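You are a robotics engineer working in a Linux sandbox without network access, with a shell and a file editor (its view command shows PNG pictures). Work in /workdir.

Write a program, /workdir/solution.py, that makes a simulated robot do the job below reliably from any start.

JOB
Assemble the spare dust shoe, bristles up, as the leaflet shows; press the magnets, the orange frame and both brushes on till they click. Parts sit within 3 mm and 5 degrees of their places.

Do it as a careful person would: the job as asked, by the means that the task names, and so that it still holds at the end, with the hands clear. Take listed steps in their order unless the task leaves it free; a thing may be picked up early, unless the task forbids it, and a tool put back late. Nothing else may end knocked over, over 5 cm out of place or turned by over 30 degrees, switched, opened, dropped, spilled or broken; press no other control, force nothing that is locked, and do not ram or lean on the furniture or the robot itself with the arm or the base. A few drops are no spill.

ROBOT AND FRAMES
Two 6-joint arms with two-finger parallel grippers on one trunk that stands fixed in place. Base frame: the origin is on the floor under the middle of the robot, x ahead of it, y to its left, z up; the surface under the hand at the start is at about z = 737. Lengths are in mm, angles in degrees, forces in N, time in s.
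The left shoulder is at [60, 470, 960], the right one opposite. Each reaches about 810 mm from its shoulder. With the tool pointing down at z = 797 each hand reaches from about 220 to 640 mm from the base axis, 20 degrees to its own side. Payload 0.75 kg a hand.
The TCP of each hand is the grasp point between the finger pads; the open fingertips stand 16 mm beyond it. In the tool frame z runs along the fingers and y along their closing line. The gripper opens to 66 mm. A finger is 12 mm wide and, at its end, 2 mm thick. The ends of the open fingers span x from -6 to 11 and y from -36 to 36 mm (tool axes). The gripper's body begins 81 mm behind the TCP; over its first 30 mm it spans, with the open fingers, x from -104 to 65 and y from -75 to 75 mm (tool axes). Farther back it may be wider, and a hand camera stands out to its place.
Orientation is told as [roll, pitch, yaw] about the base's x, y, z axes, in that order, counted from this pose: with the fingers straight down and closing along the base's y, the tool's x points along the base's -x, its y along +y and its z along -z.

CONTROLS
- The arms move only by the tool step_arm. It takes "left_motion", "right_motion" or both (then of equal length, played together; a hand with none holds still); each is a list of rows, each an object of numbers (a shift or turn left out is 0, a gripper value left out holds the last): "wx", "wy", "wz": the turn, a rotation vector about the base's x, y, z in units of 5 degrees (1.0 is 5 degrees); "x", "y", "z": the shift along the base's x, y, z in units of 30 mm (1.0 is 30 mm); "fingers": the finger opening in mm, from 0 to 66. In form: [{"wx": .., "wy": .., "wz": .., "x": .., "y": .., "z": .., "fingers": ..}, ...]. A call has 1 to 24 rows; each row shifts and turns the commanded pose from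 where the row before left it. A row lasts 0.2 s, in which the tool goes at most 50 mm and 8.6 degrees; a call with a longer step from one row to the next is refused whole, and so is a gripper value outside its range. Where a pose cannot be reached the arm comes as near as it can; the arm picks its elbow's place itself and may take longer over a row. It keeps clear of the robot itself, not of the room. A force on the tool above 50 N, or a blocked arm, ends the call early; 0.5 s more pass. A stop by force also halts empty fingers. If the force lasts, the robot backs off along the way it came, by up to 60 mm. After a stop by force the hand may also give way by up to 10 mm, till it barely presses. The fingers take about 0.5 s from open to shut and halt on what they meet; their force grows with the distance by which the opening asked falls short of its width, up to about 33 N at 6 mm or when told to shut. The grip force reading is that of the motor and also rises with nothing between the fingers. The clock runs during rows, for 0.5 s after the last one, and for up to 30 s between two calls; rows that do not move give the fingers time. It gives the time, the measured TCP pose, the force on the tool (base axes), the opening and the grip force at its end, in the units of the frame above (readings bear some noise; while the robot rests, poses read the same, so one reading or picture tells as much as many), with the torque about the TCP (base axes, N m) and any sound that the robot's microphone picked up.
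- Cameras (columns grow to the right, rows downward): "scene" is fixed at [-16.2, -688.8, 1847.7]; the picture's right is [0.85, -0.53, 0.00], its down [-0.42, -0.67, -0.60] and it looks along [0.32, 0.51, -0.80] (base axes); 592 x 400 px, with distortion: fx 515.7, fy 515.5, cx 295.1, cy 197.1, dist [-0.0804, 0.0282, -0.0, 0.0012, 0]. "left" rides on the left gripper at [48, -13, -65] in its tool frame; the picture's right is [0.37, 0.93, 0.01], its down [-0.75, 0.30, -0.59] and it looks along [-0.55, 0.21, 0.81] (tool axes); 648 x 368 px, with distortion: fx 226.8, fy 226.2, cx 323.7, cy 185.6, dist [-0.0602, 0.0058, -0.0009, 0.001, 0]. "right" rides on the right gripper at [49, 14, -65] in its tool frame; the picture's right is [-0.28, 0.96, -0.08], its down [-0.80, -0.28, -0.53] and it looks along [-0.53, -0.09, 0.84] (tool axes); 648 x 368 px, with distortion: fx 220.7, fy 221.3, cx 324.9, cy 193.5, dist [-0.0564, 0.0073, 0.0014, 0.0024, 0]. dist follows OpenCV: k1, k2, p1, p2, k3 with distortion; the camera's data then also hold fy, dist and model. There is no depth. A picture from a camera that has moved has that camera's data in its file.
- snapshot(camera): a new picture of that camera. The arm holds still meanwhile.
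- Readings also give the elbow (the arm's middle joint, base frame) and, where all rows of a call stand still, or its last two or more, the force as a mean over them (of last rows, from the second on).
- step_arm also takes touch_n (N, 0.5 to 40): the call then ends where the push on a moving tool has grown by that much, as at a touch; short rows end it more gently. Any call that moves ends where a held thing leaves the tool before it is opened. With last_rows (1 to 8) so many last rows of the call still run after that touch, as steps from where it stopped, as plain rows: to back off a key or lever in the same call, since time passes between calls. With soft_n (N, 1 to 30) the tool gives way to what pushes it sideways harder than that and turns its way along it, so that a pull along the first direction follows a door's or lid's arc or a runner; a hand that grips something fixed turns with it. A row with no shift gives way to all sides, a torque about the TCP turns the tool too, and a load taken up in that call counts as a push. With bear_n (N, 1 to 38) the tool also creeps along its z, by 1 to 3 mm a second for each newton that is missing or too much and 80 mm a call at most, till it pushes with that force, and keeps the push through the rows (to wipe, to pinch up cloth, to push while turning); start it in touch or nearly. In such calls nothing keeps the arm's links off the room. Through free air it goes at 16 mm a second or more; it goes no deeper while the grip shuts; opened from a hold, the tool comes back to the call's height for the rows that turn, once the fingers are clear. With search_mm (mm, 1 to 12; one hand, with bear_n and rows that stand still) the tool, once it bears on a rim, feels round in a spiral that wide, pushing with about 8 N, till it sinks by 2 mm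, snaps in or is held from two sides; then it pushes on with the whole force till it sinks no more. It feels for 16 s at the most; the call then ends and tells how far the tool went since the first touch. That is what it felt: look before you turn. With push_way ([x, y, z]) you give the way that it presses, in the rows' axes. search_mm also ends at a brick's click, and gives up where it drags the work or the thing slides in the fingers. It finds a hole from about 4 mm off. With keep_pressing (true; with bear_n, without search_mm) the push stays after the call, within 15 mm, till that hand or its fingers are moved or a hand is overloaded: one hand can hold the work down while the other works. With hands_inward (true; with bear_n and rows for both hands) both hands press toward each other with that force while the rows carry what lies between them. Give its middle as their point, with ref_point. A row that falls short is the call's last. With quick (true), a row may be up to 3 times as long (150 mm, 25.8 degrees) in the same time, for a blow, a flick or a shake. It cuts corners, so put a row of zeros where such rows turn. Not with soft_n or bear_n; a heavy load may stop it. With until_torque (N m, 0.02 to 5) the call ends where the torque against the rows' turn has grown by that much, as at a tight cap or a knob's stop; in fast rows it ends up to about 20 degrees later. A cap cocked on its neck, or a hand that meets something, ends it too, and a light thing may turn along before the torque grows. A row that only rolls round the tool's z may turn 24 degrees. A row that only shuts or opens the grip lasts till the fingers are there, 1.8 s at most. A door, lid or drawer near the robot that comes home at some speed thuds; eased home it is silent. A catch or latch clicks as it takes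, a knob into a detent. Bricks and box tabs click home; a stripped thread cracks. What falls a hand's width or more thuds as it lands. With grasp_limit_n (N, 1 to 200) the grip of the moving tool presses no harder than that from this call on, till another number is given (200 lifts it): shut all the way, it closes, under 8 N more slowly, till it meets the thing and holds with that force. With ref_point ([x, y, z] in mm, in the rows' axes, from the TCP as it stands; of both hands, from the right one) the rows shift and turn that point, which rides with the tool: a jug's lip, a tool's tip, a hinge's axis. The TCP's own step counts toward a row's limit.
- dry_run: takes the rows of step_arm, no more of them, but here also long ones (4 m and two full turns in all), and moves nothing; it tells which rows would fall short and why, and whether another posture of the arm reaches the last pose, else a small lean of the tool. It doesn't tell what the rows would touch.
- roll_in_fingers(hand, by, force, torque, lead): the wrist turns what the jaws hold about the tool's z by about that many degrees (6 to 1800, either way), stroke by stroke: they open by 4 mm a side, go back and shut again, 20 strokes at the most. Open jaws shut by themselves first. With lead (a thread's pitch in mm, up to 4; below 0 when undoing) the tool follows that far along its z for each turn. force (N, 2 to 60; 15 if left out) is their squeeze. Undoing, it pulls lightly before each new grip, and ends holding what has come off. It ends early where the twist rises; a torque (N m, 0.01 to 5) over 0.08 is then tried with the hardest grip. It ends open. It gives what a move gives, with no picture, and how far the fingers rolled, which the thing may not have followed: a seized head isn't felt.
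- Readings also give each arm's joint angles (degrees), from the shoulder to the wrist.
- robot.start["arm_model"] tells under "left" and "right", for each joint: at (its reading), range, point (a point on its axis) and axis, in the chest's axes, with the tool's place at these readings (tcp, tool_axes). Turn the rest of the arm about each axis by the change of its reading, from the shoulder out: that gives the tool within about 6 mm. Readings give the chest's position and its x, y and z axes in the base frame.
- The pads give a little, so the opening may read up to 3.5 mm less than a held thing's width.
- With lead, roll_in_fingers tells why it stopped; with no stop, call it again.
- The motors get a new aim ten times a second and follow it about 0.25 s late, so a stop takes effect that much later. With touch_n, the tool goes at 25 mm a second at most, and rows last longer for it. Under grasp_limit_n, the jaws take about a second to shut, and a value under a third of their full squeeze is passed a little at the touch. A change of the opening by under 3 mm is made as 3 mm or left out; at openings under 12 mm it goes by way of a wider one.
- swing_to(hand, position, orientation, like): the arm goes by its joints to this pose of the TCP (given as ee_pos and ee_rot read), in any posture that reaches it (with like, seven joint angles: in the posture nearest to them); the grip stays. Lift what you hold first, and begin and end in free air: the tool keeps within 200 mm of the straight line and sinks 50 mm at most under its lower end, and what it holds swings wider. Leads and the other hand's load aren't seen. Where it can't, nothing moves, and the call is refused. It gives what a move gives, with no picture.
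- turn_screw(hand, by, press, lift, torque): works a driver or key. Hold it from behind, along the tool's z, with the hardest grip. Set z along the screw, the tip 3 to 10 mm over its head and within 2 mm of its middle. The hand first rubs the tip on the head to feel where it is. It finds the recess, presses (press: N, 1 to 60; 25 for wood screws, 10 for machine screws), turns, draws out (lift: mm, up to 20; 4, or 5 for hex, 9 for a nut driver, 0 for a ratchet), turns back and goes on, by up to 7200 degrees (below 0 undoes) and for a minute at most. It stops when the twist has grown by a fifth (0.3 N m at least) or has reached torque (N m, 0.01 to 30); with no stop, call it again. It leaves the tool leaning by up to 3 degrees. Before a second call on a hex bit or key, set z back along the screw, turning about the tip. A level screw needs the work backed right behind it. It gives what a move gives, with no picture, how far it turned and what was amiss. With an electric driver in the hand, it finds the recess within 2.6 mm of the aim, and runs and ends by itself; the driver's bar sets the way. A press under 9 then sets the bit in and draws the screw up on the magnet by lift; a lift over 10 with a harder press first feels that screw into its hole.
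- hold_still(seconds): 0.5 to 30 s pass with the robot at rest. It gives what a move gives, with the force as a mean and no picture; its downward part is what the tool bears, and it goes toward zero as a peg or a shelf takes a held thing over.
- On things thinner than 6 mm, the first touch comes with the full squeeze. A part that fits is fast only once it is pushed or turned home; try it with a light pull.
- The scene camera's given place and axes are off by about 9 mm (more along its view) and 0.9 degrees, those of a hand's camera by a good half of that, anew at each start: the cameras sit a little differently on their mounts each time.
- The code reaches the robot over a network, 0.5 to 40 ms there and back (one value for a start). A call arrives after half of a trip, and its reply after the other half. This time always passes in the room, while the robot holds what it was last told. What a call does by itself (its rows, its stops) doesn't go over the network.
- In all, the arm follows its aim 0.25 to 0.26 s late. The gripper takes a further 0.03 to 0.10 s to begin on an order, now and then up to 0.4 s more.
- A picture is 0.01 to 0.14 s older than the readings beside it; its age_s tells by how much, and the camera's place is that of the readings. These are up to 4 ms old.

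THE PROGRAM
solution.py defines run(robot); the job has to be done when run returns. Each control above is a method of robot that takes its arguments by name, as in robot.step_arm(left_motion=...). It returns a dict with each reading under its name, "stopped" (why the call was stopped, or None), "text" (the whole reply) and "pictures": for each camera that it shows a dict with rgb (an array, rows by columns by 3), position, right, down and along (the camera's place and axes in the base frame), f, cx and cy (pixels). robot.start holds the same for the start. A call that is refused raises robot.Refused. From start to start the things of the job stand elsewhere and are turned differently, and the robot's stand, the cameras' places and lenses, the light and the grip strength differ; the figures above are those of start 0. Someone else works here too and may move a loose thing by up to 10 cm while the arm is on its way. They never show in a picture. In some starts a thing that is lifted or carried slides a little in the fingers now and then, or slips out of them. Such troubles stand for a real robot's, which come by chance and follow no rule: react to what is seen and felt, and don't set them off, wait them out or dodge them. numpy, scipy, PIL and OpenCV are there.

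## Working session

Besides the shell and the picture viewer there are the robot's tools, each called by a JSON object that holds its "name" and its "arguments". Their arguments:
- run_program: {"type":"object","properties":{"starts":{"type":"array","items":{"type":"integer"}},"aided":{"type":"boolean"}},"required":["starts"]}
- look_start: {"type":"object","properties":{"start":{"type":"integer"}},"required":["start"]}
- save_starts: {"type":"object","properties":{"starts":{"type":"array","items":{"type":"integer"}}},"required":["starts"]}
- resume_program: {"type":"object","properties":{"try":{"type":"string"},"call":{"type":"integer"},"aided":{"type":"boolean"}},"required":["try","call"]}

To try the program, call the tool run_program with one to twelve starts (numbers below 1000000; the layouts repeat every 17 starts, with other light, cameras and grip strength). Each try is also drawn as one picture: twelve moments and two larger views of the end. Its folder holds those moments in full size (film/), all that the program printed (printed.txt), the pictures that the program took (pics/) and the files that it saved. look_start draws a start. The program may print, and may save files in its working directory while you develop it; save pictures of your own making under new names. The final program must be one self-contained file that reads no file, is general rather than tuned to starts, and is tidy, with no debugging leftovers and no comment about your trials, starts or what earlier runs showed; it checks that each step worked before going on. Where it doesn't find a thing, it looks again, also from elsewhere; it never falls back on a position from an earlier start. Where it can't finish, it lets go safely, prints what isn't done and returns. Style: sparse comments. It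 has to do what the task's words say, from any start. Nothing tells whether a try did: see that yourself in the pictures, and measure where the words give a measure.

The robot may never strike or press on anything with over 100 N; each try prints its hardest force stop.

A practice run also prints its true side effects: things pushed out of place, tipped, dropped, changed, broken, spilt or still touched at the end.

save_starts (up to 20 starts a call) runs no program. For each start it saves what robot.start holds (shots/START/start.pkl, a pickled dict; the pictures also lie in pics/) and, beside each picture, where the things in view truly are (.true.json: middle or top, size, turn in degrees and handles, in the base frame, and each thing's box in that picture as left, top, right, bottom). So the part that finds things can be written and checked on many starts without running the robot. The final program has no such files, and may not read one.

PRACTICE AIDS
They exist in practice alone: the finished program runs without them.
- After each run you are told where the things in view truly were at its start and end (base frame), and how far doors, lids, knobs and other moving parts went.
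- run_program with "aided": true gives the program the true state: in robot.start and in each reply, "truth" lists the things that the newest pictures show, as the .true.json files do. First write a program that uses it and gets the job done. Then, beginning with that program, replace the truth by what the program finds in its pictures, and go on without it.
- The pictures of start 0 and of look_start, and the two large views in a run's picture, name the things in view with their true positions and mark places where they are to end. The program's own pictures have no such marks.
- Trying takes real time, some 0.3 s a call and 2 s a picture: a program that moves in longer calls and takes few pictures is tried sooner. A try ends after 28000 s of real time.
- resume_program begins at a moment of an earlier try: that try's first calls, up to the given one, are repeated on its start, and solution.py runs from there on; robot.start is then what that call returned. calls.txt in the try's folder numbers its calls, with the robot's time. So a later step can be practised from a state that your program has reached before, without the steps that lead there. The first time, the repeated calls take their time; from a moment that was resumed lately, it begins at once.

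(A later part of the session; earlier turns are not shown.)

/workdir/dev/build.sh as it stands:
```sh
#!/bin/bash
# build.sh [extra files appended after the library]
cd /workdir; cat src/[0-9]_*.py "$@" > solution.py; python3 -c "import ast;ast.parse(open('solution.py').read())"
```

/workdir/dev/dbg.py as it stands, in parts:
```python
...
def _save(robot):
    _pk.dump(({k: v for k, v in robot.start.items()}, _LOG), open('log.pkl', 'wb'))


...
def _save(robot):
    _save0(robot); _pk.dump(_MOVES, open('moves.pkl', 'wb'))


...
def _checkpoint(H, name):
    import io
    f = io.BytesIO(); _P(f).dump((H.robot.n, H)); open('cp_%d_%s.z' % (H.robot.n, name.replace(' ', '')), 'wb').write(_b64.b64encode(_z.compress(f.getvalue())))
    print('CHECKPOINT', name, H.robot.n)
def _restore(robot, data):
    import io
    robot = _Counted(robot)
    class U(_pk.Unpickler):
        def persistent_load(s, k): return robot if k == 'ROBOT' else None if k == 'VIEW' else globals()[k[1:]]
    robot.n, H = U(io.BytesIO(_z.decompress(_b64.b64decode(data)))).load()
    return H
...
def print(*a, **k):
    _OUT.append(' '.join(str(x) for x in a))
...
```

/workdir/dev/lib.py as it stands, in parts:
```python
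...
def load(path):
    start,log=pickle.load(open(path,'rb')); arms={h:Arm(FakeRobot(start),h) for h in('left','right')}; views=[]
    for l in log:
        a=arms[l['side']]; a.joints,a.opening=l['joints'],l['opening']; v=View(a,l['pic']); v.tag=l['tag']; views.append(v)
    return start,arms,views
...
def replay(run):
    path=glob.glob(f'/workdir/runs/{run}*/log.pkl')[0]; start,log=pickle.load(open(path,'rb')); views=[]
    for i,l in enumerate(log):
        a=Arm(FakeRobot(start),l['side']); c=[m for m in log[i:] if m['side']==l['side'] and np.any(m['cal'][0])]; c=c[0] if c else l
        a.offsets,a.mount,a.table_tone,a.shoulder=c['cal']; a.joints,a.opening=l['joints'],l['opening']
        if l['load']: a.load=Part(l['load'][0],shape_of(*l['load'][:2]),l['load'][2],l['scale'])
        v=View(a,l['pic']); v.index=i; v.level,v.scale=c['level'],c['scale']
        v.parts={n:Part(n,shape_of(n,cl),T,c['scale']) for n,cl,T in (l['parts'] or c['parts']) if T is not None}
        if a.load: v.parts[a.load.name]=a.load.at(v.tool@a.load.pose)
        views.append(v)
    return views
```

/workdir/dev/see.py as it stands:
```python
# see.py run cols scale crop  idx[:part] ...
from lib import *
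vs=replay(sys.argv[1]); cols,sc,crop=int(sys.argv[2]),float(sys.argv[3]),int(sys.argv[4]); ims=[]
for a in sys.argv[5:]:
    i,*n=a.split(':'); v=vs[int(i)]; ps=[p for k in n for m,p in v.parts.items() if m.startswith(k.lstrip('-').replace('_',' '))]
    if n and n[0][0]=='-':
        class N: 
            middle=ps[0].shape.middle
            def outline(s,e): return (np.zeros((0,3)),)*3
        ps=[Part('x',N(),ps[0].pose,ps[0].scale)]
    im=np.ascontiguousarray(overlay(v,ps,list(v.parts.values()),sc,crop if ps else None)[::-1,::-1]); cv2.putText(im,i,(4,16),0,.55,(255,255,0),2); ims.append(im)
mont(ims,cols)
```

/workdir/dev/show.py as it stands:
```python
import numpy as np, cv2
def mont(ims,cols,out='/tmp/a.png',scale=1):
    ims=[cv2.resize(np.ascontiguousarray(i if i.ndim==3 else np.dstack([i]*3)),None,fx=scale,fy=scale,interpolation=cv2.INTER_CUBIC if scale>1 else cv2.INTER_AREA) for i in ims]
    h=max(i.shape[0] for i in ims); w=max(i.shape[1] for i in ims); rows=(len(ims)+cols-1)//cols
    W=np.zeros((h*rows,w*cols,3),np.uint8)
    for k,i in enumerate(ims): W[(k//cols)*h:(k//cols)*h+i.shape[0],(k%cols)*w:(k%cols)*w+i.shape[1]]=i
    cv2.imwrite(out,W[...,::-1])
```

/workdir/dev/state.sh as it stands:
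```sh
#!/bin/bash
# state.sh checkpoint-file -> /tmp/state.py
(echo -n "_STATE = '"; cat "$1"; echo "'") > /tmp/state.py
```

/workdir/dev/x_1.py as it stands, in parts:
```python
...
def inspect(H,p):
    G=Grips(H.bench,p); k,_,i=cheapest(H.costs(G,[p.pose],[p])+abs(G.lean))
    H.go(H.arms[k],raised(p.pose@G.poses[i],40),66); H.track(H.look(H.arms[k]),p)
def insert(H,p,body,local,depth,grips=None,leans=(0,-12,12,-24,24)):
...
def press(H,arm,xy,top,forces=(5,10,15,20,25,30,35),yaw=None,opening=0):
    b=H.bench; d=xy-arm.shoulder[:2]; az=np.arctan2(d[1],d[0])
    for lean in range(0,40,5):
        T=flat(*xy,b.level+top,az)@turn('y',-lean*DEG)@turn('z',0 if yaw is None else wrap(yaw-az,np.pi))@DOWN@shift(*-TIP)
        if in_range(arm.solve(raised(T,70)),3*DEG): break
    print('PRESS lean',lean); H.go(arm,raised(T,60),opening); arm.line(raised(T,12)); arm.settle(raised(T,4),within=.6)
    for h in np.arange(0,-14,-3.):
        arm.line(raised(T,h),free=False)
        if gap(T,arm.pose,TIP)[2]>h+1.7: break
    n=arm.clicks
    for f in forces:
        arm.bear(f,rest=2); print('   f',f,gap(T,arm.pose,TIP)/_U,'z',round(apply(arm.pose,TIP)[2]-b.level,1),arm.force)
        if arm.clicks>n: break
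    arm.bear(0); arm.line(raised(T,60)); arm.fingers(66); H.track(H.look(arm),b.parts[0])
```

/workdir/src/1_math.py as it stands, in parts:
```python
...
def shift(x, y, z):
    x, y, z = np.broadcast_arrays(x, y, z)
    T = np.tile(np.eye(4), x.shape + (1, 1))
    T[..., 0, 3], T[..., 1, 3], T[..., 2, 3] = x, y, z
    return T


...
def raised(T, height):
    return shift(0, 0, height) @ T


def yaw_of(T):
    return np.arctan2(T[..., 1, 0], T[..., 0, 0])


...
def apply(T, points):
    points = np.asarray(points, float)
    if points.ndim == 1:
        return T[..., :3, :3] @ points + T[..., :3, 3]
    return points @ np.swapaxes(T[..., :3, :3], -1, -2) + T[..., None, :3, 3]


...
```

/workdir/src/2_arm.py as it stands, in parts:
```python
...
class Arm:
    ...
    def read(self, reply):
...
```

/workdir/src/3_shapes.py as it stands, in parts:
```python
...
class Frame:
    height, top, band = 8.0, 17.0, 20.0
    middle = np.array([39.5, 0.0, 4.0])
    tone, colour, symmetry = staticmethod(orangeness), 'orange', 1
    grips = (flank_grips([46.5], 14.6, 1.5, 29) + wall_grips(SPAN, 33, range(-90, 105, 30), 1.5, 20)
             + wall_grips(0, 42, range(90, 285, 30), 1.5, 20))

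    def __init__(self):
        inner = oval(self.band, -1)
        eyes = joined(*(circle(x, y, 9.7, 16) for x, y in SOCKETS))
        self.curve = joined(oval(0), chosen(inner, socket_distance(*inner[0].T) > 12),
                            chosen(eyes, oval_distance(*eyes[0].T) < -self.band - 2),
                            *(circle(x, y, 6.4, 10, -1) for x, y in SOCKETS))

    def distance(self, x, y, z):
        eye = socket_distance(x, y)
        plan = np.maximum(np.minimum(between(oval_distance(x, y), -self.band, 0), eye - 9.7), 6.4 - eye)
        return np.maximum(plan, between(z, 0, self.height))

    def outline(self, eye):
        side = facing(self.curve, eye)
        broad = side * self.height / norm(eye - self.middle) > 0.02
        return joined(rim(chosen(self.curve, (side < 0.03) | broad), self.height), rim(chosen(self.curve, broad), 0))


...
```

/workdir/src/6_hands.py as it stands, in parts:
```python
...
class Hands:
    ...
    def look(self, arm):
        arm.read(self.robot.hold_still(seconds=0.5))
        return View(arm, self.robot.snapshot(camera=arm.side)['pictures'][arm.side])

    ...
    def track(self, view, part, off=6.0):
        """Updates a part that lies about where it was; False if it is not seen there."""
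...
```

```bash
cd /workdir && grep -v "held \[0. 0" runs/015_start12/out.txt | sed '/CHECKPOINT magnets/,$d' | grep -E "peck|TEXT|CHECK|PICK|PUT|INSERT|down|PRESS|magnet|width|wide" | cut -c1-110; sed -n '/CHECKPOINT grille/,$p' runs/015_start12/out.txt | cut -c1-110
```

```text
   track #0 wide brush [0.43 0.56 0.08] share 0.89 n 47
wide brush 0.6 [370.71 287.41 751.18] 40
   track #7 magnet 1 LOST
PICK magnet 1 left at [479.18 198.97] grip [-0.   -1.22  3.47] lean -24 move 10
   track #8 magnet 1 LOST
   track #9 magnet 1 LOST
   track #10 magnet 1 LOST
   width 14.8 closed 0.0 lifted 0.0
PUT magnet 1 [375. 420.] -128
PICK magnet 1 left at [375. 420.] grip [-0.42  0.    4.88] lean 44 move 21
   track #11 magnet 1 LOST
   track #12 magnet 1 LOST
   track #13 magnet 1 LOST
   width 11.8 closed 0.0 lifted 0.0
PUT magnet 1 [417. 471.] -29
PICK magnet 1 left at [417. 471.] grip [0.   0.   7.39] lean 0 move 35
   track #14 magnet 1 LOST
   track #15 magnet 1 LOST
   track #16 magnet 1 LOST
   width 11.8 closed 0.0 lifted 0.0
INSERT magnet 1
   peck (0, 0) [-0.95  0.17 -4.2   0.2   0.4   0.13] [-2.8  2.4  1.3]
   down [ 0.05 -0.67 -5.05 -0.09  0.13  0.15] [ 3.2 -3.3  2. ]
PRESS lean 5
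   track #24 magnet 2 [-1.83 -0.66 -4.82] share 0.83 n 20
PICK magnet 2 right at [ 333.59 -164.89] grip [0.   0.   1.48] lean 0 move 72
   track #25 magnet 2 [2.49 0.52 7.89] share 0.83 n 20
   track #26 magnet 2 [0.33 0.47 4.72] share 0.62 n 15
   track #27 magnet 2 LOST
   width 11.8 closed 10.3 lifted 10.3
PUT magnet 2 [351. -48.] -122
PICK magnet 2 left at [351. -48.] grip [-0.82  0.    4.22] lean 34 move 84
   track #28 magnet 2 [ 0.35  3.85 -3.22] share 0.58 n 14
   track #29 magnet 2 LOST
   track #30 magnet 2 LOST
   width 11.8 closed 10.3 lifted 10.3
PUT magnet 2 [369. 420.] -19
PICK magnet 2 left at [369. 420.] grip [0.   0.   7.39] lean 0 move 96
   track #31 magnet 2 [1.63 0.78 0.  ] share 0.83 n 20
   track #32 magnet 2 [0.39 0.87 0.  ] share 0.71 n 17
   track #33 magnet 2 LOST
   width 11.8 closed 10.3 lifted 10.3
INSERT magnet 2
   peck (0, 0) [ 0.03 -0.08 -2.88  0.05 -0.   -0.07] [-1.   1.4  2. ]
   down [-0.13 -0.19 -5.2   0.05  0.   -0.08] [0.1 0.5 3.9]
   TEXT t=381 heard: snap
PRESS lean 0
CHECKPOINT grille 373
   track #67 frame [ 0.6  -0.02 -0.06] share 0.97 n 152
PICK frame left at [305.12  91.36] grip [45.81 32.33  1.48] lean 0 move 188
   track #68 frame [-0.46  0.18 -0.02] share 0.95 n 181
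   track #69 frame [ 0.14 -0.11 -0.1 ] share 0.82 n 166
   settle x3 [ 0.1  -0.77  0.08 -0.1  -0.17 -0.12]
   track #70 frame [-0.13  0.32 -0.01] share 0.72 n 121
   width 28.6 closed 27.6 lifted 27.6
INSERT frame
   track #71 body [ 0.84 -0.11 -0.1 ] share 0.99 n 66
   held [ 0.29 -0.2   0.52 -0.01 -0.34  0.16] 0.60 99
   track #72 body [ 0.92 -0.05  0.19] share 0.88 n 42
   held [ 0.18 -0.13  0.36 -0.09 -0.32  0.12] 0.68 115
   settle x5 [-0.28 -0.66  0.13 -0.04  0.06  0.03]
   track #73 body LOST
   held [ 0.12 -0.13  0.34 -0.08 -0.32  0.16] 0.72 121
   peck (0, 0) [ 0.48 -1.69  0.33 -0.28 -0.25 -0.36] [-8.7  8.9  2.8]
   peck (0, 0) [ 0.85  0.02 -2.84 -0.08 -0.21  0.03] [-0.1 -0.3  2.2]
   down [ 1.28 -0.37 -6.13 -0.14 -0.3   0.11] [-0.2  0.4  6.4]
   bear 6 [ 1.33 -0.23 -6.31 -0.15 -0.3   0.14] [-1.5  0.9  9.1]
   bear 12 [ 1.29  0.03 -6.31 -0.12 -0.24  0.17] [-5.6  6.7 16.1]
   track #76 body LOST
CHECKPOINT frame 419
PRESS lean 5
   settle x5 [ 0.65 -1.12  0.72 -0.1  -0.2   0.25]
   f 5 [ 1.05 -1.14  3.85  0.09 -0.05 -0.11] z 27.5 [-9.7  8.6  8.7]
   f 10 [ 1.31 -1.11  3.04  0.08  0.05 -0.04] z 26.7 [-7.6  6.9 14.8]
   f 15 [ 1.4  -1.03  2.97  0.15  0.11 -0.03] z 26.6 [-1.2  0.1 19.3]
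   f 20 [ 1.55 -1.01  2.84  0.22  0.18 -0.02] z 26.5 [ 6.8 -6.8 24.1]
   f 25 [ 1.62 -1.02  2.85  0.41  0.38 -0.02] z 26.5 [-11.2  11.5  28.3]
   f 30 [ 1.65 -0.78  2.84  0.34  0.46  0.07] z 26.5 [-5.7  5.6 33.5]
   f 35 [ 1.67 -0.62  3.02  0.35  0.46  0.08] z 26.7 [-4.6  4.2 36.5]
   track #77 body LOST
PRESS lean 0
   settle x5 [ 0.07 -1.05  0.78 -0.17 -0.13 -0.14]
   f 5 [ 0.42 -0.88  3.1  -0.21 -0.18 -0.12] z 26.7 [-1.5  1.4  8.6]
   f 10 [ 0.23 -0.75  2.22 -0.18 -0.1  -0.07] z 25.9 [ 0.8 -1.3 13.4]
   f 15 [ 0.32 -0.67  2.22 -0.17 -0.1  -0.07] z 25.9 [ 1.7 -2.  20.2]
   f 20 [ 0.34 -0.56  2.15 -0.17 -0.12 -0.07] z 25.8 [ 5.  -5.2 25. ]
   f 25 [ 0.42 -0.48  2.14 -0.17 -0.12 -0.06] z 25.8 [-0.2 -0.5 29.6]
   f 30 [ 0.58 -0.51  2.16 -0.2  -0.16  0.02] z 25.8 [-2.   2.2 34.9]
   f 35 [ 0.56 -0.48  2.14 -0.19 -0.16  0.02] z 25.8 [ 0.1  0.7 37.4]
   track #78 body LOST
CHECKPOINT pressed 459
```

```bash
cd /workdir/dev && python3 see.py 015 2 1.2 0 71:frame:body 73:frame:body 75 78
```

```text
Traceback (most recent call last):
  File "/workdir/dev/see.py", line 3, in <module>
    vs=replay(sys.argv[1]); cols,sc,crop=int(sys.argv[2]),float(sys.argv[3]),int(sys.argv[4]); ims=[]
  File "/workdir/dev/lib.py", line 28, in replay
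    a=Arm(FakeRobot(start),l['side']); c=[m for m in log[i:] if m['side']==l['side'] and np.any(m['cal'][0])]; c=c[0] if c else l
  File "/workdir/src/2_arm.py", line 62, in __init__
    self.mount = inv(self.pose) @ camera_pose(start['pictures'][side])
                                              ~~~~~~~~~~~~~~~~~^^^^^^
KeyError: 'right'
```

View /tmp/a.png

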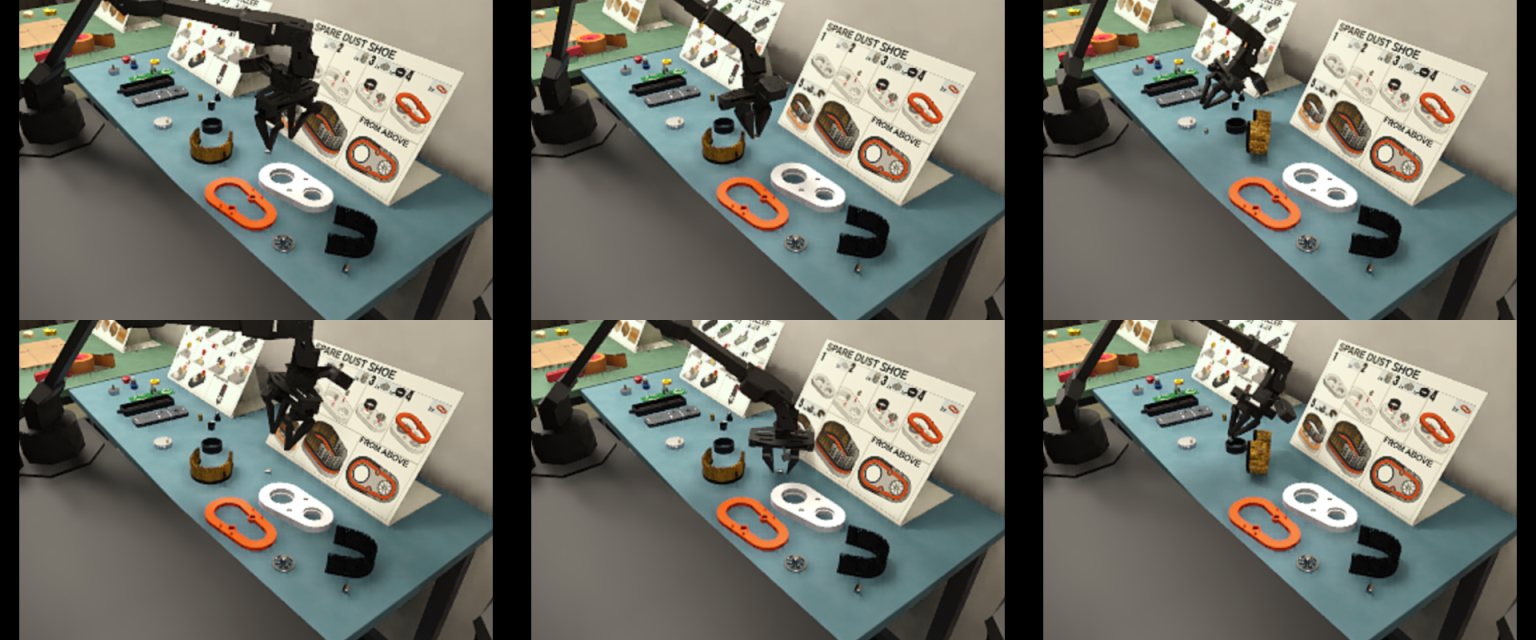

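```bash
cd /workdir/dev && python3 - <<'E'
s=open('lib.py').read()
s=s.replace("""start,log=pickle.load(open(path,'rb')); views=[]
    for i,l""","""start,log=pickle.load(open(path,'rb')); views=[]
    start=pickle.load(open('/workdir/shots/0/start.pkl','rb'))
    for i,l""")
open('lib.py','w').write(s)
E
rm /tmp/a.png; python3 see.py 015 2 1.2 0 71:frame:body 73:frame:body 75 78
```

```text
(no output)
```

View /tmp/a.png

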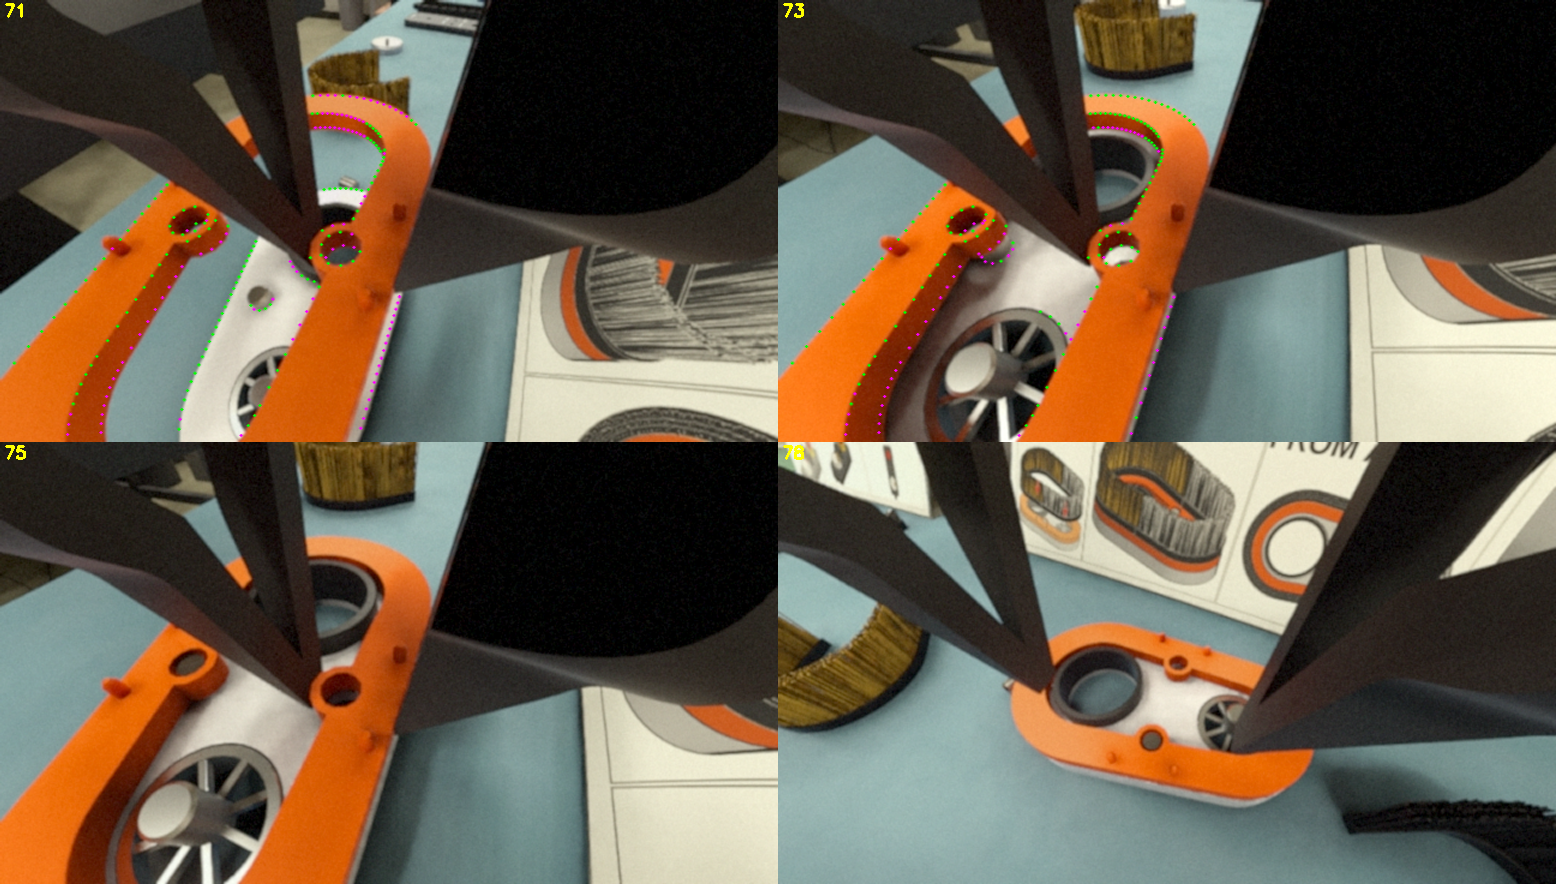

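```bash
cd /workdir && cat > dev/x_3r.py <<'E'
def run(robot):
    H=_restore(robot,_STATE); b=H.bench; P={p.name:p for p in b.parts}; s=b.scale; body=P['body']; arm=H.arms[0]
    try:
        F=P['frame']; F.pose=raised(body.pose,17); H.track(H.look(arm),F); body.pose=raised(F.pose,-17)
        press(H,arm,apply(body.pose,np.r_[46*s,0,0])[:2],26*s,yaw=yaw_of(body.pose),opening=66)
        F.pose=raised(body.pose,16*s); _checkpoint(H,'pressed')
        for n in ('wide brush','narrow brush'):
            inspect(H,P[n]); arm=insert(H,P[n],F,shift(0,0,17*s),8,P[n].shape.grips[4:9])
            _checkpoint(H,n)
            press(H,arm,apply(F.pose,np.r_[(10 if n[0]=='w' else 80)*s,0,0])[:2],70*s,yaw=yaw_of(body.pose),opening=66)
    finally: _save(robot)
E
sed -i 's/height, top, band = 8.0, 17.0, 20.0/height, top, band = 9.0, 17.0, 20.0/' src/3_shapes.py
sed -i 's/np.arange(0,-14,-3.)/np.arange(0,-30,-3.)/' dev/x_1.py
dev/state.sh runs/015_start12/cp_419*; dev/build.sh dev/dbg.py dev/x_1.py dev/x_3r.py /tmp/state.py; sed -n 417,420p runs/015_start12/calls.txt; head -2 runs/015_start12/calls.txt
```

```text
417 619.9 s step_arm
418 620.9 s hold_still
419 620.9 s snapshot
420 624.9 s step_arm
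1 2.7 s step_arm
2 7.1 s step_arm
```

{"name": "resume_program", "arguments": {"try": "015_start12", "call": 419, "aided": true}}

```text
start 12: the program ran to its end; ended at 816 s after 152 calls; force stops 0; side effects: ds wide is still touched; picture: runs/016_start12/film.png
truly, at the start (base frame, mm): dust shoe body middle [425.0, 59.0, 754.0], turned -85.0 degrees; spindle collar middle [433.0, 383.0, 757.0], turned 68.0 degrees; hose grille middle [290.0, -46.0, 756.0], turned 4.0 degrees; magnet plug middle [331.0, -162.0, 752.0], turned 116.0 degrees; magnet plug middle [473.0, 202.0, 752.0], turned -138.0 degrees; brush frame middle [300.0, 94.0, 754.0], turned -90.0 degrees; wide brush middle [362.0, 289.0, 768.0], turned 40.0 degrees; narrow brush middle [396.0, -121.0, 768.0], turned -60.0 degrees; jog wheel middle [341.0, 484.0, 757.0], turned -72.0 degrees; selector knob middle [500.0, 479.0, 757.0], turned -111.0 degrees; crank handle middle [506.0, 546.0, 756.0], turned -39.0 degrees; selector knob middle [547.0, 515.0, 757.0], turned -48.0 degrees; leaflet middle [644.0, 98.0, 878.0], turned -94.0 degrees; front shell middle [419.0, 634.0, 752.0], turned -99.0 degrees; controller case middle [416.0, 728.0, 756.0], turned -96.0 degrees
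truly, at the end (base frame, mm): dust shoe body middle [428.0, 49.0, 754.0], turned -85.0 degrees; spindle collar middle [425.0, 89.0, 761.0], turned 48.0 degrees; hose grille middle [431.0, 2.0, 766.0], turned -140.0 degrees; magnet plug middle [401.0, 41.0, 763.0], turned -172.0 degrees; magnet plug middle [409.0, 159.0, 752.0], turned -102.0 degrees; brush frame middle [428.0, 49.0, 770.0], turned -85.0 degrees; wide brush middle [274.0, 471.0, 991.0], turned 0.0 degrees; narrow brush middle [431.0, 1.0, 795.0], turned -85.0 degrees; leaflet middle [644.0, 98.0, 878.0], turned -94.0 degrees; jog wheel middle [341.0, 484.0, 757.0], turned -72.0 degrees; selector knob middle [500.0, 479.0, 757.0], turned -111.0 degrees; front shell middle [419.0, 634.0, 752.0], turned -99.0 degrees; crank handle middle [506.0, 546.0, 756.0], turned -39.0 degrees; selector knob middle [547.0, 515.0, 757.0], turned -48.0 degrees; controller case middle [416.0, 728.0, 756.0], turned -96.0 degrees
```

```bash
cd /workdir && cut -c1-110 runs/016_start12/out.txt
```

```text
   track #0 frame [ 1.39 -0.7  -0.02] share 0.90 n 154
PRESS lean 0
   settle x1 [ 0.39  0.27  0.01  0.01 -0.08  0.07]
   f 5 [ 0.23  0.18  1.38  0.22 -0.16 -0.09] z 27.0 [-2.3  2.8  7.5]
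   f 10 [ 0.52  0.14  1.33  0.21 -0.18 -0.08] z 26.9 [ 6.8 -7.7 15.2]
   f 15 [ 0.52  0.15  1.26  0.26 -0.15 -0.08] z 26.9 [ 0.2  0.3 18.4]
   f 20 [ 0.64  0.3   1.34  0.42 -0.12 -0.11] z 27.0 [ 0.9 -1.5 22.5]
   TEXT t=640 heard: snap
   f 25 [ 0.82  0.28  0.3   0.71 -0.1  -0.14] z 25.9 [-9.8  9.8 26.7]
   track #1 body LOST
CHECKPOINT pressed 437
   track #2 wide brush [0.72 0.41 0.53] share 0.79 n 41
PICK wide brush left at [371.24 287.83] grip [-40.1  -23.15   1.48] lean 0 move 14
   track #3 wide brush [-0.02  0.04 -0.41] share 0.87 n 53
   track #4 wide brush [0.05 0.1  0.52] share 0.85 n 41
   settle x3 [ 0.35  0.44 -0.7   0.27 -0.04  0.15]
   track #5 wide brush LOST
   width 9.9 closed 9.2 lifted 9.0
INSERT wide brush
   track #6 frame [ 0.92 -0.87 -0.08] share 0.62 n 53
   held [ 0.17 -0.36  0.15 -0.   -0.19 -0.28] 0.82 23
   track #7 frame [ 0.44 -0.33 -0.11] share 1.00 n 40
   held [-0.07 -0.01  0.03 -0.19 -0.07 -0.02] 0.96 27
   settle x5 [-0.35  0.06  0.13 -0.03 -0.31 -0.13]
   track #8 frame LOST
   held [-0.02 -0.08  0.45 -1.19  0.85  0.05] 0.89 25
   peck (0, 0) [ 2.42 -2.84  1.17 -0.79 -0.58 -0.08] [-4.2  4.9  3.8]
   peck (0, 0) [ 2.24 -1.49  0.74 -0.35 -0.6  -0.11] [-0.6  0.2  6.3]
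   peck (1, 0) [ 2.21 -0.14  0.27 -0.09 -0.25  0.25] [-0.1  0.9  5.7]
   peck (-0.5, 0.9) [-1.08  0.4  -4.06  0.05  0.12  0.01] [-2.9  3.7  2.2]
   down [-0.66  0.26 -5.58  0.06  0.02  0.04] [-3.2  3.9  5.6]
   bear 6 [-0.53  0.22 -5.67  0.03 -0.02  0.04] [-1.7  1.5  8.8]
   bear 12 [-0.58  0.09 -6.28  0.04  0.    0.03] [ 0.6  0.5 14.6]
   track #11 frame [-0.05 -0.65  0.03] share 0.86 n 61
CHECKPOINT wide brush 483
PRESS lean 0
   settle x3 [-0.44  0.15 -0.27  0.02 -0.07  0.04]
   f 5 [  0.18  -0.16 -14.14   0.21   0.23   0.02] z 54.8 [-7.4  8.1  8.6]
   f 10 [  0.    -0.26 -16.02   0.32   0.48   0.09] z 52.9 [-6.3  5.7 13.3]
   f 15 [  0.1   -0.26 -16.41   0.45   0.6    0.09] z 52.6 [-6.4  7.6 19. ]
   f 20 [  0.14   0.12 -16.39   0.74   0.73   0.03] z 52.6 [-4.6  4.9 22.4]
   f 25 [  0.21   0.13 -16.38   0.74   0.72   0.04] z 52.6 [-2.5  1.4 27.4]
   f 30 [  0.35   0.27 -16.54   0.85   0.71   0.  ] z 52.4 [-3.5  3.8 32. ]
   f 35 [  0.36   0.34 -16.55   0.86   0.72   0.01] z 52.4 [-5.2  5.5 35.7]
   track #12 body LOST
   track #13 narrow brush [-0.38  0.43  0.26] share 0.98 n 61
PICK narrow brush right at [ 401.29 -126.3 ] grip [119.12 -18.72   1.48] lean 0 move 63
   track #14 narrow brush [-0.   -0.13 -0.13] share 0.96 n 53
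   track #15 narrow brush [0.   0.32 0.02] share 0.94 n 50
   settle x3 [ 0.53  0.41 -0.38  0.07  0.01  0.22]
   track #16 narrow brush [ 0.14  0.39 -1.1 ] share 0.97 n 33
   width 9.9 closed 8.7 lifted 8.7
INSERT narrow brush
   track #17 frame [-0.64  0.25  0.47] share 0.90 n 101
   held [ 0.17 -0.14  0.02  0.52 -0.13  0.  ] 0.97 32
   track #18 frame [0.23 0.1  0.15] share 0.92 n 99
   held [ 0.05  0.09 -0.41 -0.01 -0.49 -0.13] 0.97 32
   settle x5 [-0.91 -0.31 -1.82 -0.08 -0.04 -0.03]
   track #19 frame [-0.04  0.08 -0.03] share 0.90 n 82
   held [ 0.02 -0.26 -2.32 -1.01  5.69  0.05] 0.81 29
   peck (0, 0) [-0.62 -0.11 -4.02 -0.07  0.11  0.21] [12.9 14.4 -4. ]
   down [-0.49 -0.01 -5.52  0.02  0.03  0.23] [-1.6 -3.1  3.9]
   bear 6 [-0.92 -0.1  -6.   -0.02  0.07  0.25] [-2.2 -2.6  8.2]
   bear 12 [-0.76 -0.5  -6.98 -0.01  0.07  0.21] [-2.9 -4.1 14.3]
   track #22 frame [ 0.09 -0.34 -0.34] share 0.88 n 81
CHECKPOINT narrow brush 551
PRESS lean 15
   settle x5 [-0.71  0.76  1.32 -0.06 -0.11  0.23]
   f 5 [-0.06  0.11 -0.34 -0.13 -0.15  0.03] z 68.6 [5.7 6.5 8.6]
   f 10 [-0.21  0.02 -1.17 -0.12 -0.15  0.03] z 67.8 [ 6.7  9.2 12.4]
   f 15 [-0.75 -0.54 -2.33 -0.22 -0.01 -0.08] z 66.6 [ 5.7  6.8 18.4]
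   f 20 [-0.84 -0.73 -2.49 -0.07 -0.01 -0.21] z 66.5 [ 0.7  0.4 22.4]
   f 25 [-0.54 -0.72 -2.73  0.03 -0.06 -0.24] z 66.2 [ 8.4 10.4 28.9]
   f 30 [-0.16 -0.51 -2.79  0.1  -0.12 -0.25] z 66.2 [14.4 16.1 33.9]
   f 35 [-0.11 -0.77 -2.81  0.14 -0.14 -0.29] z 66.2 [ 5.6  4.6 38.2]
   track #23 body LOST
```

```bash
cd /workdir/dev && rm /tmp/a.png; python3 see.py 016 3 0.95 0 6:wide:frame 8:wide:frame 10 11:frame 17:narrow:frame 19:narrow:frame 21 22:frame 23
```

```text
(no output)
```

View /tmp/a.png

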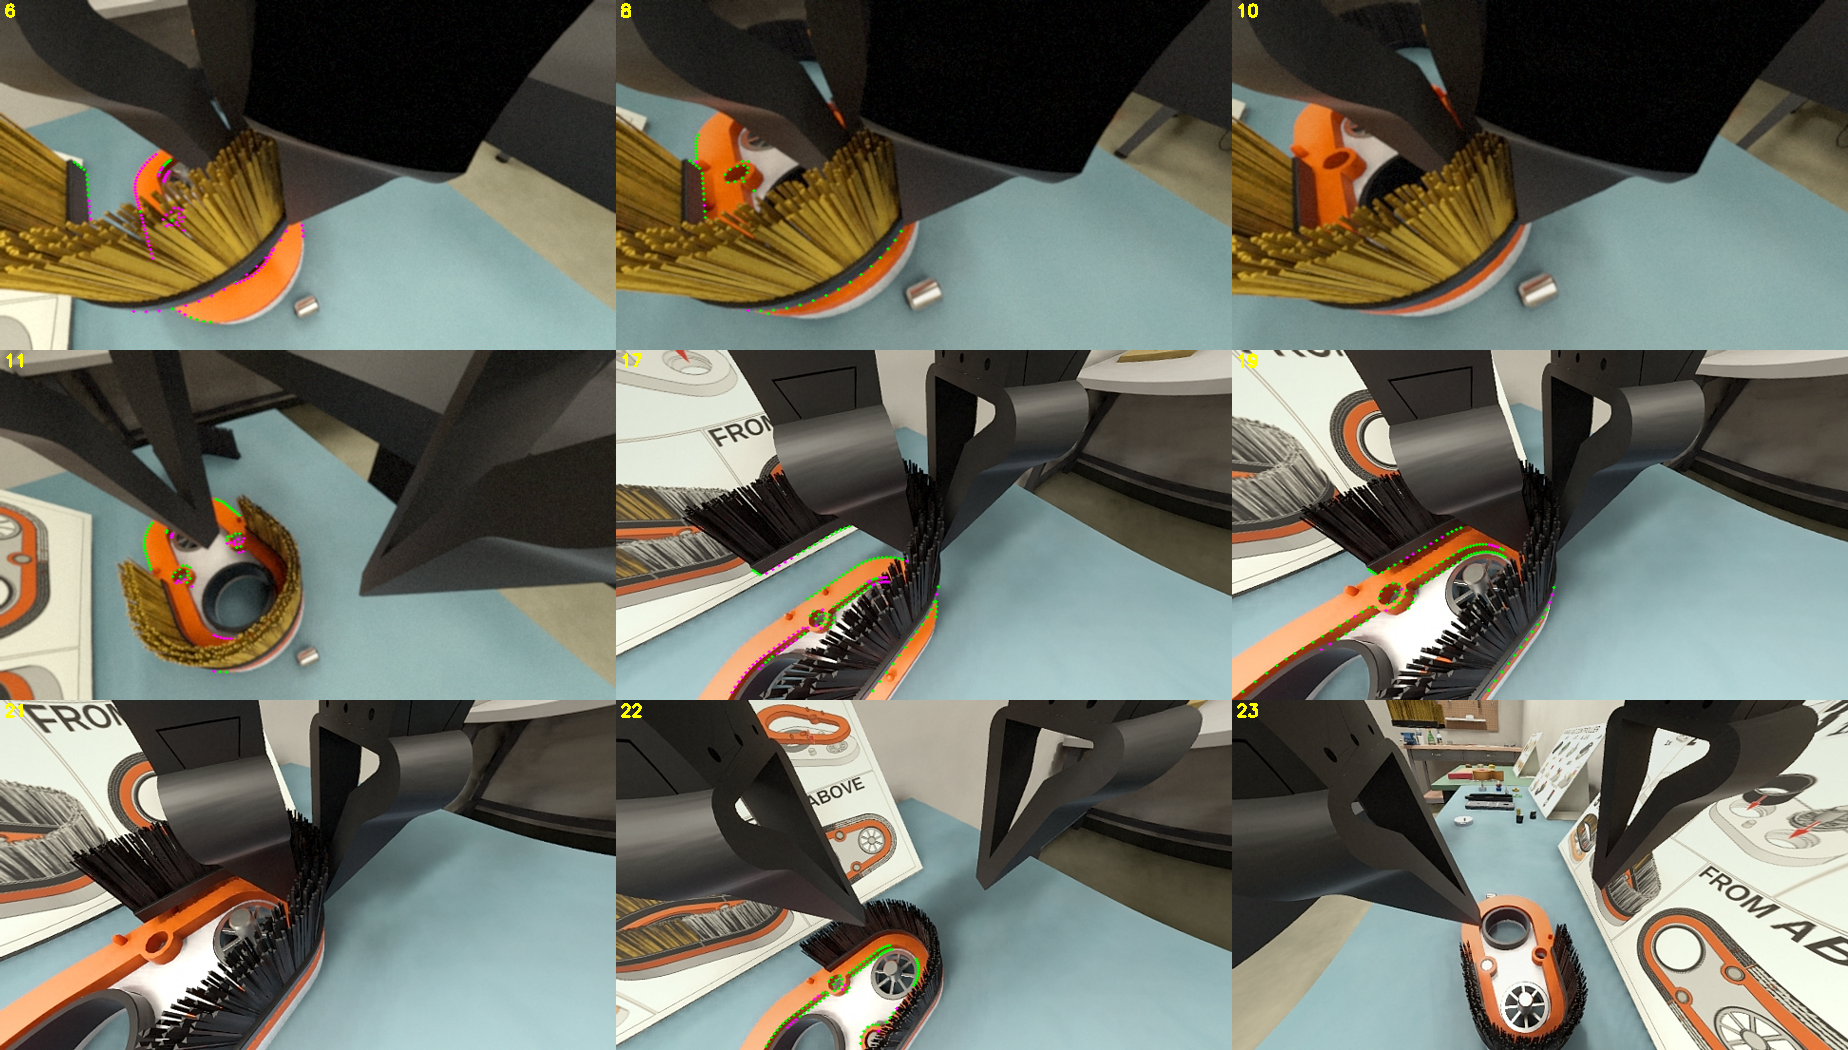

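```bash
cd /workdir && cat > dev/x_3r.py <<'E'
def run(robot):
    H=_restore(robot,_STATE); b=H.bench; P={p.name:p for p in b.parts}; s=b.scale; body=P['body']; arm=H.arms[0]
    try:
        F=P['frame']; body.pose=raised(F.pose,-16*s); n=arm.clicks
        for x in (-8,30,20):
            print('X',x)
            press(H,arm,apply(F.pose,np.r_[x*s,0,0])[:2],60*s,yaw=yaw_of(body.pose),opening=66,forces=(5,15,20,25,30,35,40))
            if arm.clicks>n: break
        _checkpoint(H,'wide')
        n='narrow brush'
        inspect(H,P[n]); insert(H,P[n],F,shift(0,0,17*s),7,P[n].shape.grips[4:9])
        _checkpoint(H,n); n=arm.clicks
        for x in (62,92,72):
            print('X',x)
            press(H,arm,apply(F.pose,np.r_[x*s,0,0])[:2],70*s,yaw=yaw_of(body.pose),opening=66,forces=(5,15,20,25,30,35,40))
            if arm.clicks>n: break
    finally: _save(robot)
E
sed -i 's/height, top, band = 9.0, 17.0, 20.0/height, top, band = 10.0, 17.0, 20.0/' src/3_shapes.py
sed -i 's/arm.bear(0); arm.line(raised(T,60))/arm.bear(0); arm.fingers(min(opening,45)); arm.line(raised(T,60))/' dev/x_1.py
sed -i "s/round(apply(arm.pose,TIP)\[2\]-b.level,1),arm.force)/round(apply(arm.pose,TIP)[2]-b.level,1),arm.force,arm.opening)/" dev/x_1.py
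dev/state.sh runs/016_start12/cp_483*; dev/build.sh dev/dbg.py dev/x_1.py dev/x_3r.py /tmp/state.py
```

```text
(no output)
```

{"name": "resume_program", "arguments": {"try": "016_start12", "call": 483, "aided": true}}

```text
start 12: the program ran to its end; ended at 809 s after 80 calls; force stops 0; side effects: none; picture: runs/017_start12/film.png
truly, at the start (base frame, mm): dust shoe body middle [425.0, 59.0, 754.0], turned -85.0 degrees; spindle collar middle [433.0, 383.0, 757.0], turned 68.0 degrees; hose grille middle [290.0, -46.0, 756.0], turned 4.0 degrees; magnet plug middle [331.0, -162.0, 752.0], turned 116.0 degrees; magnet plug middle [473.0, 202.0, 752.0], turned -138.0 degrees; brush frame middle [300.0, 94.0, 754.0], turned -90.0 degrees; wide brush middle [362.0, 289.0, 768.0], turned 40.0 degrees; narrow brush middle [396.0, -121.0, 768.0], turned -60.0 degrees; jog wheel middle [341.0, 484.0, 757.0], turned -72.0 degrees; selector knob middle [500.0, 479.0, 757.0], turned -111.0 degrees; crank handle middle [506.0, 546.0, 756.0], turned -39.0 degrees; selector knob middle [547.0, 515.0, 757.0], turned -48.0 degrees; leaflet middle [644.0, 98.0, 878.0], turned -94.0 degrees; front shell middle [419.0, 634.0, 752.0], turned -99.0 degrees; controller case middle [416.0, 728.0, 756.0], turned -96.0 degrees
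truly, at the end (base frame, mm): dust shoe body middle [432.0, 55.0, 754.0], turned -82.0 degrees; spindle collar middle [427.0, 94.0, 761.0], turned 51.0 degrees; hose grille middle [439.0, 8.0, 766.0], turned -136.0 degrees; magnet plug middle [405.0, 45.0, 763.0], turned -169.0 degrees; magnet plug middle [409.0, 159.0, 752.0], turned -102.0 degrees; brush frame middle [432.0, 55.0, 770.0], turned -82.0 degrees; wide brush middle [426.0, 97.0, 794.0], turned -82.0 degrees; narrow brush middle [438.0, 7.0, 794.0], turned -82.0 degrees; leaflet middle [644.0, 98.0, 878.0], turned -94.0 degrees
```

```bash
cd /workdir && cut -c1-110 runs/017_start12/out.txt
```

```text
X -8
PRESS lean 0
   settle x1 [ 0.22 -0.02 -0.19 -0.04 -0.24  0.06]
   f 5 [ 0.93 -0.69 -3.32 -0.2  -0.19 -0.02] z 55.8 [-4.1  4.6  7.8] 65.1
   f 15 [ 0.34 -0.73 -4.61 -0.21 -0.18 -0.07] z 54.5 [ 4.8 -5.4 19.2] 64.4
   f 20 [ 0.22 -0.57 -5.34 -0.21 -0.17 -0.04] z 53.8 [ 3.9 -4.3 25.1] 64.2
   TEXT t=715 heard: snap
   f 25 [ 0.16 -1.05 -5.74 -0.25 -0.2  -0.09] z 53.4 [ 2.6 -2.5 28.2] 64.2
   track #0 body LOST
CHECKPOINT wide 499
   track #1 narrow brush [-0.61  0.33  0.24] share 0.98 n 61
PICK narrow brush right at [ 401.06 -126.41] grip [119.12 -18.72   1.48] lean 0 move 16
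   track #2 narrow brush [ 0.42 -0.01 -0.12] share 0.95 n 52
   track #3 narrow brush [0.   0.05 0.07] share 0.89 n 48
   settle x2 [ 0.37 -0.75 -0.53  0.   -0.03 -0.05]
   track #4 narrow brush [ 0.24 -0.02 -2.16] share 0.91 n 31
   width 9.9 closed 8.7 lifted 8.7
INSERT narrow brush
   track #5 frame [-1.02  0.45  0.11] share 0.88 n 98
   held [-0.82 -0.99  0.31  0.8  -0.28  0.7 ] 0.94 31
   track #6 frame [-0.23  0.47 -0.12] share 0.85 n 92
   held [ 0.1  -0.16 -0.26  0.14  0.02  0.12] 0.94 30
   settle x5 [ 0.07 -1.34 -2.06  0.02  0.49 -0.45]
   track #7 frame [0.05 0.12 0.44] share 0.78 n 69
   held [-0.2   0.85 -2.   -0.05  5.31  0.5 ] 0.72 26
   peck (0, 0) [-0.01  0.08 -4.21  0.3   0.36 -0.18] [10.4 10.9 -3.7]
   down [ 0.59  0.73 -5.32  0.28 -0.07  0.07] [4.6 4.7 4.7]
   bear 6 [ 0.21  0.42 -6.37  0.31  0.02  0.04] [-3.4 -4.3  8.1]
   bear 12 [ 0.46  0.41 -7.31  0.38 -0.01  0.03] [ 6.5  5.8 14.8]
   track #10 frame [ 0.21 -0.68  0.04] share 0.91 n 90
CHECKPOINT narrow brush 542
X 62
PRESS lean 5
   settle x5 [ 0.89  0.67  1.65  0.09 -0.12 -0.12]
   f 5 [-0.24  2.28 -8.64  0.45  0.31  0.13] z 60.3 [-2.6  3.   5. ] 60.0
   f 15 [-0.18  2.49 -9.44  0.39  0.49  0.25] z 59.5 [ 0.7 -1.6 17.9] 59.8
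   f 20 [-0.11  2.61 -9.53  0.26  0.65  0.4 ] z 59.4 [ 2.3 -2.4 22.2] 59.8
   TEXT t=803 heard: snap
   f 25 [  0.03   2.49 -10.82  -0.06   1.13   0.74] z 58.1 [-7.4  8.7 24.6] 59.6
   track #11 body LOST
```

```bash
cd /workdir && cat > dev/x_3r.py <<'E'
def run(robot):
    H=_restore(robot,_STATE); b=H.bench; P={p.name:p for p in b.parts}; s=b.scale; body=P['body']; arm=H.arms[0]
    try:
        F=P['frame']; body.pose=raised(F.pose,-16*s); n=arm.clicks
        for x in (94,84,72):
            print('X',x)
            press(H,arm,apply(F.pose,np.r_[x*s,0,0])[:2],70*s,yaw=yaw_of(body.pose),opening=66,forces=(5,8,11,14,17,20,23,26,30,35,40))
            if arm.clicks>n: break
    finally: _save(robot)
E
dev/state.sh runs/017_start12/cp_542*; dev/build.sh dev/dbg.py dev/x_1.py dev/x_3r.py /tmp/state.py
```

```text
(no output)
```

{"name": "resume_program", "arguments": {"try": "017_start12", "call": 542}}

```text
start 12: the program ran to its end; ended at 881 s after 76 calls; force stops 0; side effects: none; picture: runs/018_start12/film.png
truly, at the start (base frame, mm): dust shoe body middle [425.0, 59.0, 754.0], turned -85.0 degrees; spindle collar middle [433.0, 383.0, 757.0], turned 68.0 degrees; hose grille middle [290.0, -46.0, 756.0], turned 4.0 degrees; magnet plug middle [331.0, -162.0, 752.0], turned 116.0 degrees; magnet plug middle [473.0, 202.0, 752.0], turned -138.0 degrees; brush frame middle [300.0, 94.0, 754.0], turned -90.0 degrees; wide brush middle [362.0, 289.0, 768.0], turned 40.0 degrees; narrow brush middle [396.0, -121.0, 768.0], turned -60.0 degrees; jog wheel middle [341.0, 484.0, 757.0], turned -72.0 degrees; selector knob middle [500.0, 479.0, 757.0], turned -111.0 degrees; crank handle middle [506.0, 546.0, 756.0], turned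 -39.0 degrees; selector knob middle [547.0, 515.0, 757.0], turned -48.0 degrees; leaflet middle [644.0, 98.0, 878.0], turned -94.0 degrees; front shell middle [419.0, 634.0, 752.0], turned -99.0 degrees; controller case middle [416.0, 728.0, 756.0], turned -96.0 degrees
truly, at the end (base frame, mm): dust shoe body middle [430.0, 60.0, 754.0], turned -59.0 degrees; spindle collar middle [410.0, 93.0, 761.0], turned 73.0 degrees; hose grille middle [455.0, 19.0, 766.0], turned -115.0 degrees; magnet plug middle [410.0, 40.0, 763.0], turned -146.0 degrees; brush frame middle [430.0, 60.0, 770.0], turned -60.0 degrees; wide brush middle [409.0, 96.0, 794.0], turned -59.0 degrees; narrow brush middle [459.0, 10.0, 797.0], turned -60.0 degrees; leaflet middle [644.0, 98.0, 878.0], turned -94.0 degrees
```

```bash
cd /workdir && cut -c1-110 runs/018_start12/out.txt; sed -i 's/(94,84,72)/(30,15,-22,0)/; s/70\*s,yaw/66*s,yaw/' dev/x_3r.py; dev/state.sh runs/016_start12/cp_483*; dev/build.sh dev/dbg.py dev/x_1.py dev/x_3r.py /tmp/state.py
```

```text
X 94
PRESS lean 15
   settle x5 [-0.19 -1.35  1.09 -0.2  -0.28 -0.08]
   f 5 [ 0.3  -1.92  4.87 -0.55 -0.21  0.07] z 73.8 [ 0.6 -1.1  8.8] 65.8
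   f 8 [-0.46 -1.29  3.73 -0.33  0.22  0.1 ] z 72.7 [-3.7  3.2 13.3] 65.8
   f 11 [ 0.33 -1.56  3.57 -0.49  0.06  0.12] z 72.5 [ 3.  -2.6 13.5] 65.5
   f 14 [-0.12 -1.15  2.79 -0.66  0.46  0.46] z 71.8 [ 5.7 -6.1 20.1] 65.5
   f 17 [-0.14 -0.96  2.73 -0.65  0.5   0.56] z 71.7 [-2.8  4.  20.6] 65.5
   f 20 [-0.09 -0.63  2.75 -0.72  0.7   0.71] z 71.7 [-1.4  2.9 22.6] 65.5
   f 23 [ 0.06 -0.6   2.64 -0.83  0.84  0.83] z 71.6 [ 0.4 -0.6 25.3] 65.5
   f 26 [ 0.11 -0.45  2.58 -0.79  0.89  0.85] z 71.5 [-4.5  8.2 27.3] 65.5
   f 30 [ 0.24 -0.42  2.51 -0.79  0.98  0.9 ] z 71.5 [-6.6  8.1 31. ] 65.5
   f 35 [ 0.38 -0.27  2.66 -0.87  1.05  0.98] z 71.6 [ 1.8 -0.5 36.3] 65.5
   f 40 [ 0.4  -0.15  2.65 -0.93  1.12  1.04] z 71.6 [ 0.8 -0.1 40.8] 65.5
   track #0 body LOST
X 84
PRESS lean 10
   settle x5 [ 0.56 -0.94  1.97 -0.17 -0.16  0.23]
   f 5 [-0.31 -1.72  5.13 -0.25 -0.04  0.21] z 74.1 [-4.7  6.6 10.5] 65.5
   f 8 [-0.28 -1.44  5.07 -0.19 -0.02  0.21] z 74.0 [ 5.2 -6.5 15.7] 65.5
   f 11 [-0.54 -1.53  5.04 -0.16  0.13  0.25] z 74.0 [ 1.  -1.1 17. ] 65.3
   f 14 [-0.59 -1.51  4.89 -0.31  0.28  0.36] z 73.9 [ 2.  -1.3 20.3] 65.3
   f 17 [-0.56 -1.41  4.87 -0.23  0.35  0.39] z 73.8 [-3.1  3.6 21.9] 65.1
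   f 20 [-0.82 -1.31  4.87 -0.21  0.5   0.44] z 73.8 [-2.9  4.7 23.6] 65.1
   f 23 [-0.65 -1.23  4.59 -0.43  0.79  0.65] z 73.6 [ 5.4 -6.  29.7] 65.1
   f 26 [-0.58 -0.93  4.46 -0.74  1.3   1.09] z 73.4 [-8.9 12.2 29.1] 65.1
   f 30 [-0.55 -0.55  4.25 -0.84  1.65  1.38] z 73.2 [-8.5 11.6 32.3] 64.9
   f 35 [ 0.23  0.23  4.07 -0.86  1.79  1.81] z 73.0 [-4.6  7.1 37.3] 64.6
   f 40 [ 1.17  1.    3.68 -1.05  2.2   2.27] z 72.6 [-4.   6.5 42.7] 64.9
   track #1 body LOST
X 72
PRESS lean 10
   settle x5 [-0.99 -1.01  1.34  0.01 -0.17 -0.21]
   f 5 [-1.45 -3.09  5.   -0.58 -0.06 -0.16] z 74.0 [ 0.7 -2.3 10. ] 65.8
   f 8 [-2.85 -4.25  4.43 -0.68  0.34 -0.11] z 73.4 [-4.7  5.5 12.1] 65.3
   f 11 [-3.33 -4.48  4.24 -0.73  0.46 -0.07] z 73.2 [-1.8  0.7 16. ] 65.3
   f 14 [-4.76 -5.42  4.06 -1.08  0.79  0.06] z 73.0 [ 5.5 -8.2 20.5] 65.5
   f 17 [-15.   -12.52   0.84  -1.26   1.7   -0.39] z 69.8 [-5.3  2.7 19.9] 65.3
   f 20 [-15.56 -12.48   0.58  -1.25   1.86  -0.35] z 69.5 [-4.1  3.8 24. ] 64.9
   f 23 [-16.84 -13.07   0.11  -1.25   2.09  -0.37] z 69.1 [-7.   7.7 26.1] 64.6
   f 26 [-18.43 -14.06  -0.57  -1.24   2.21  -0.51] z 68.4 [-5.4  5.5 30.2] 64.4
   f 30 [-18.54 -13.92  -0.64  -1.17   2.29  -0.49] z 68.3 [-5.7  6.9 33.8] 64.2
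   f 35 [-18.54 -13.92  -0.64  -1.17   2.29  -0.49] z 68.3 [-10.4  11.9  37. ] 64.2
   f 40 [-18.61 -13.87  -0.74  -1.2    2.37  -0.45] z 68.2 [ 1.2 -1.5 42.9] 63.9
   track #2 body LOST
```

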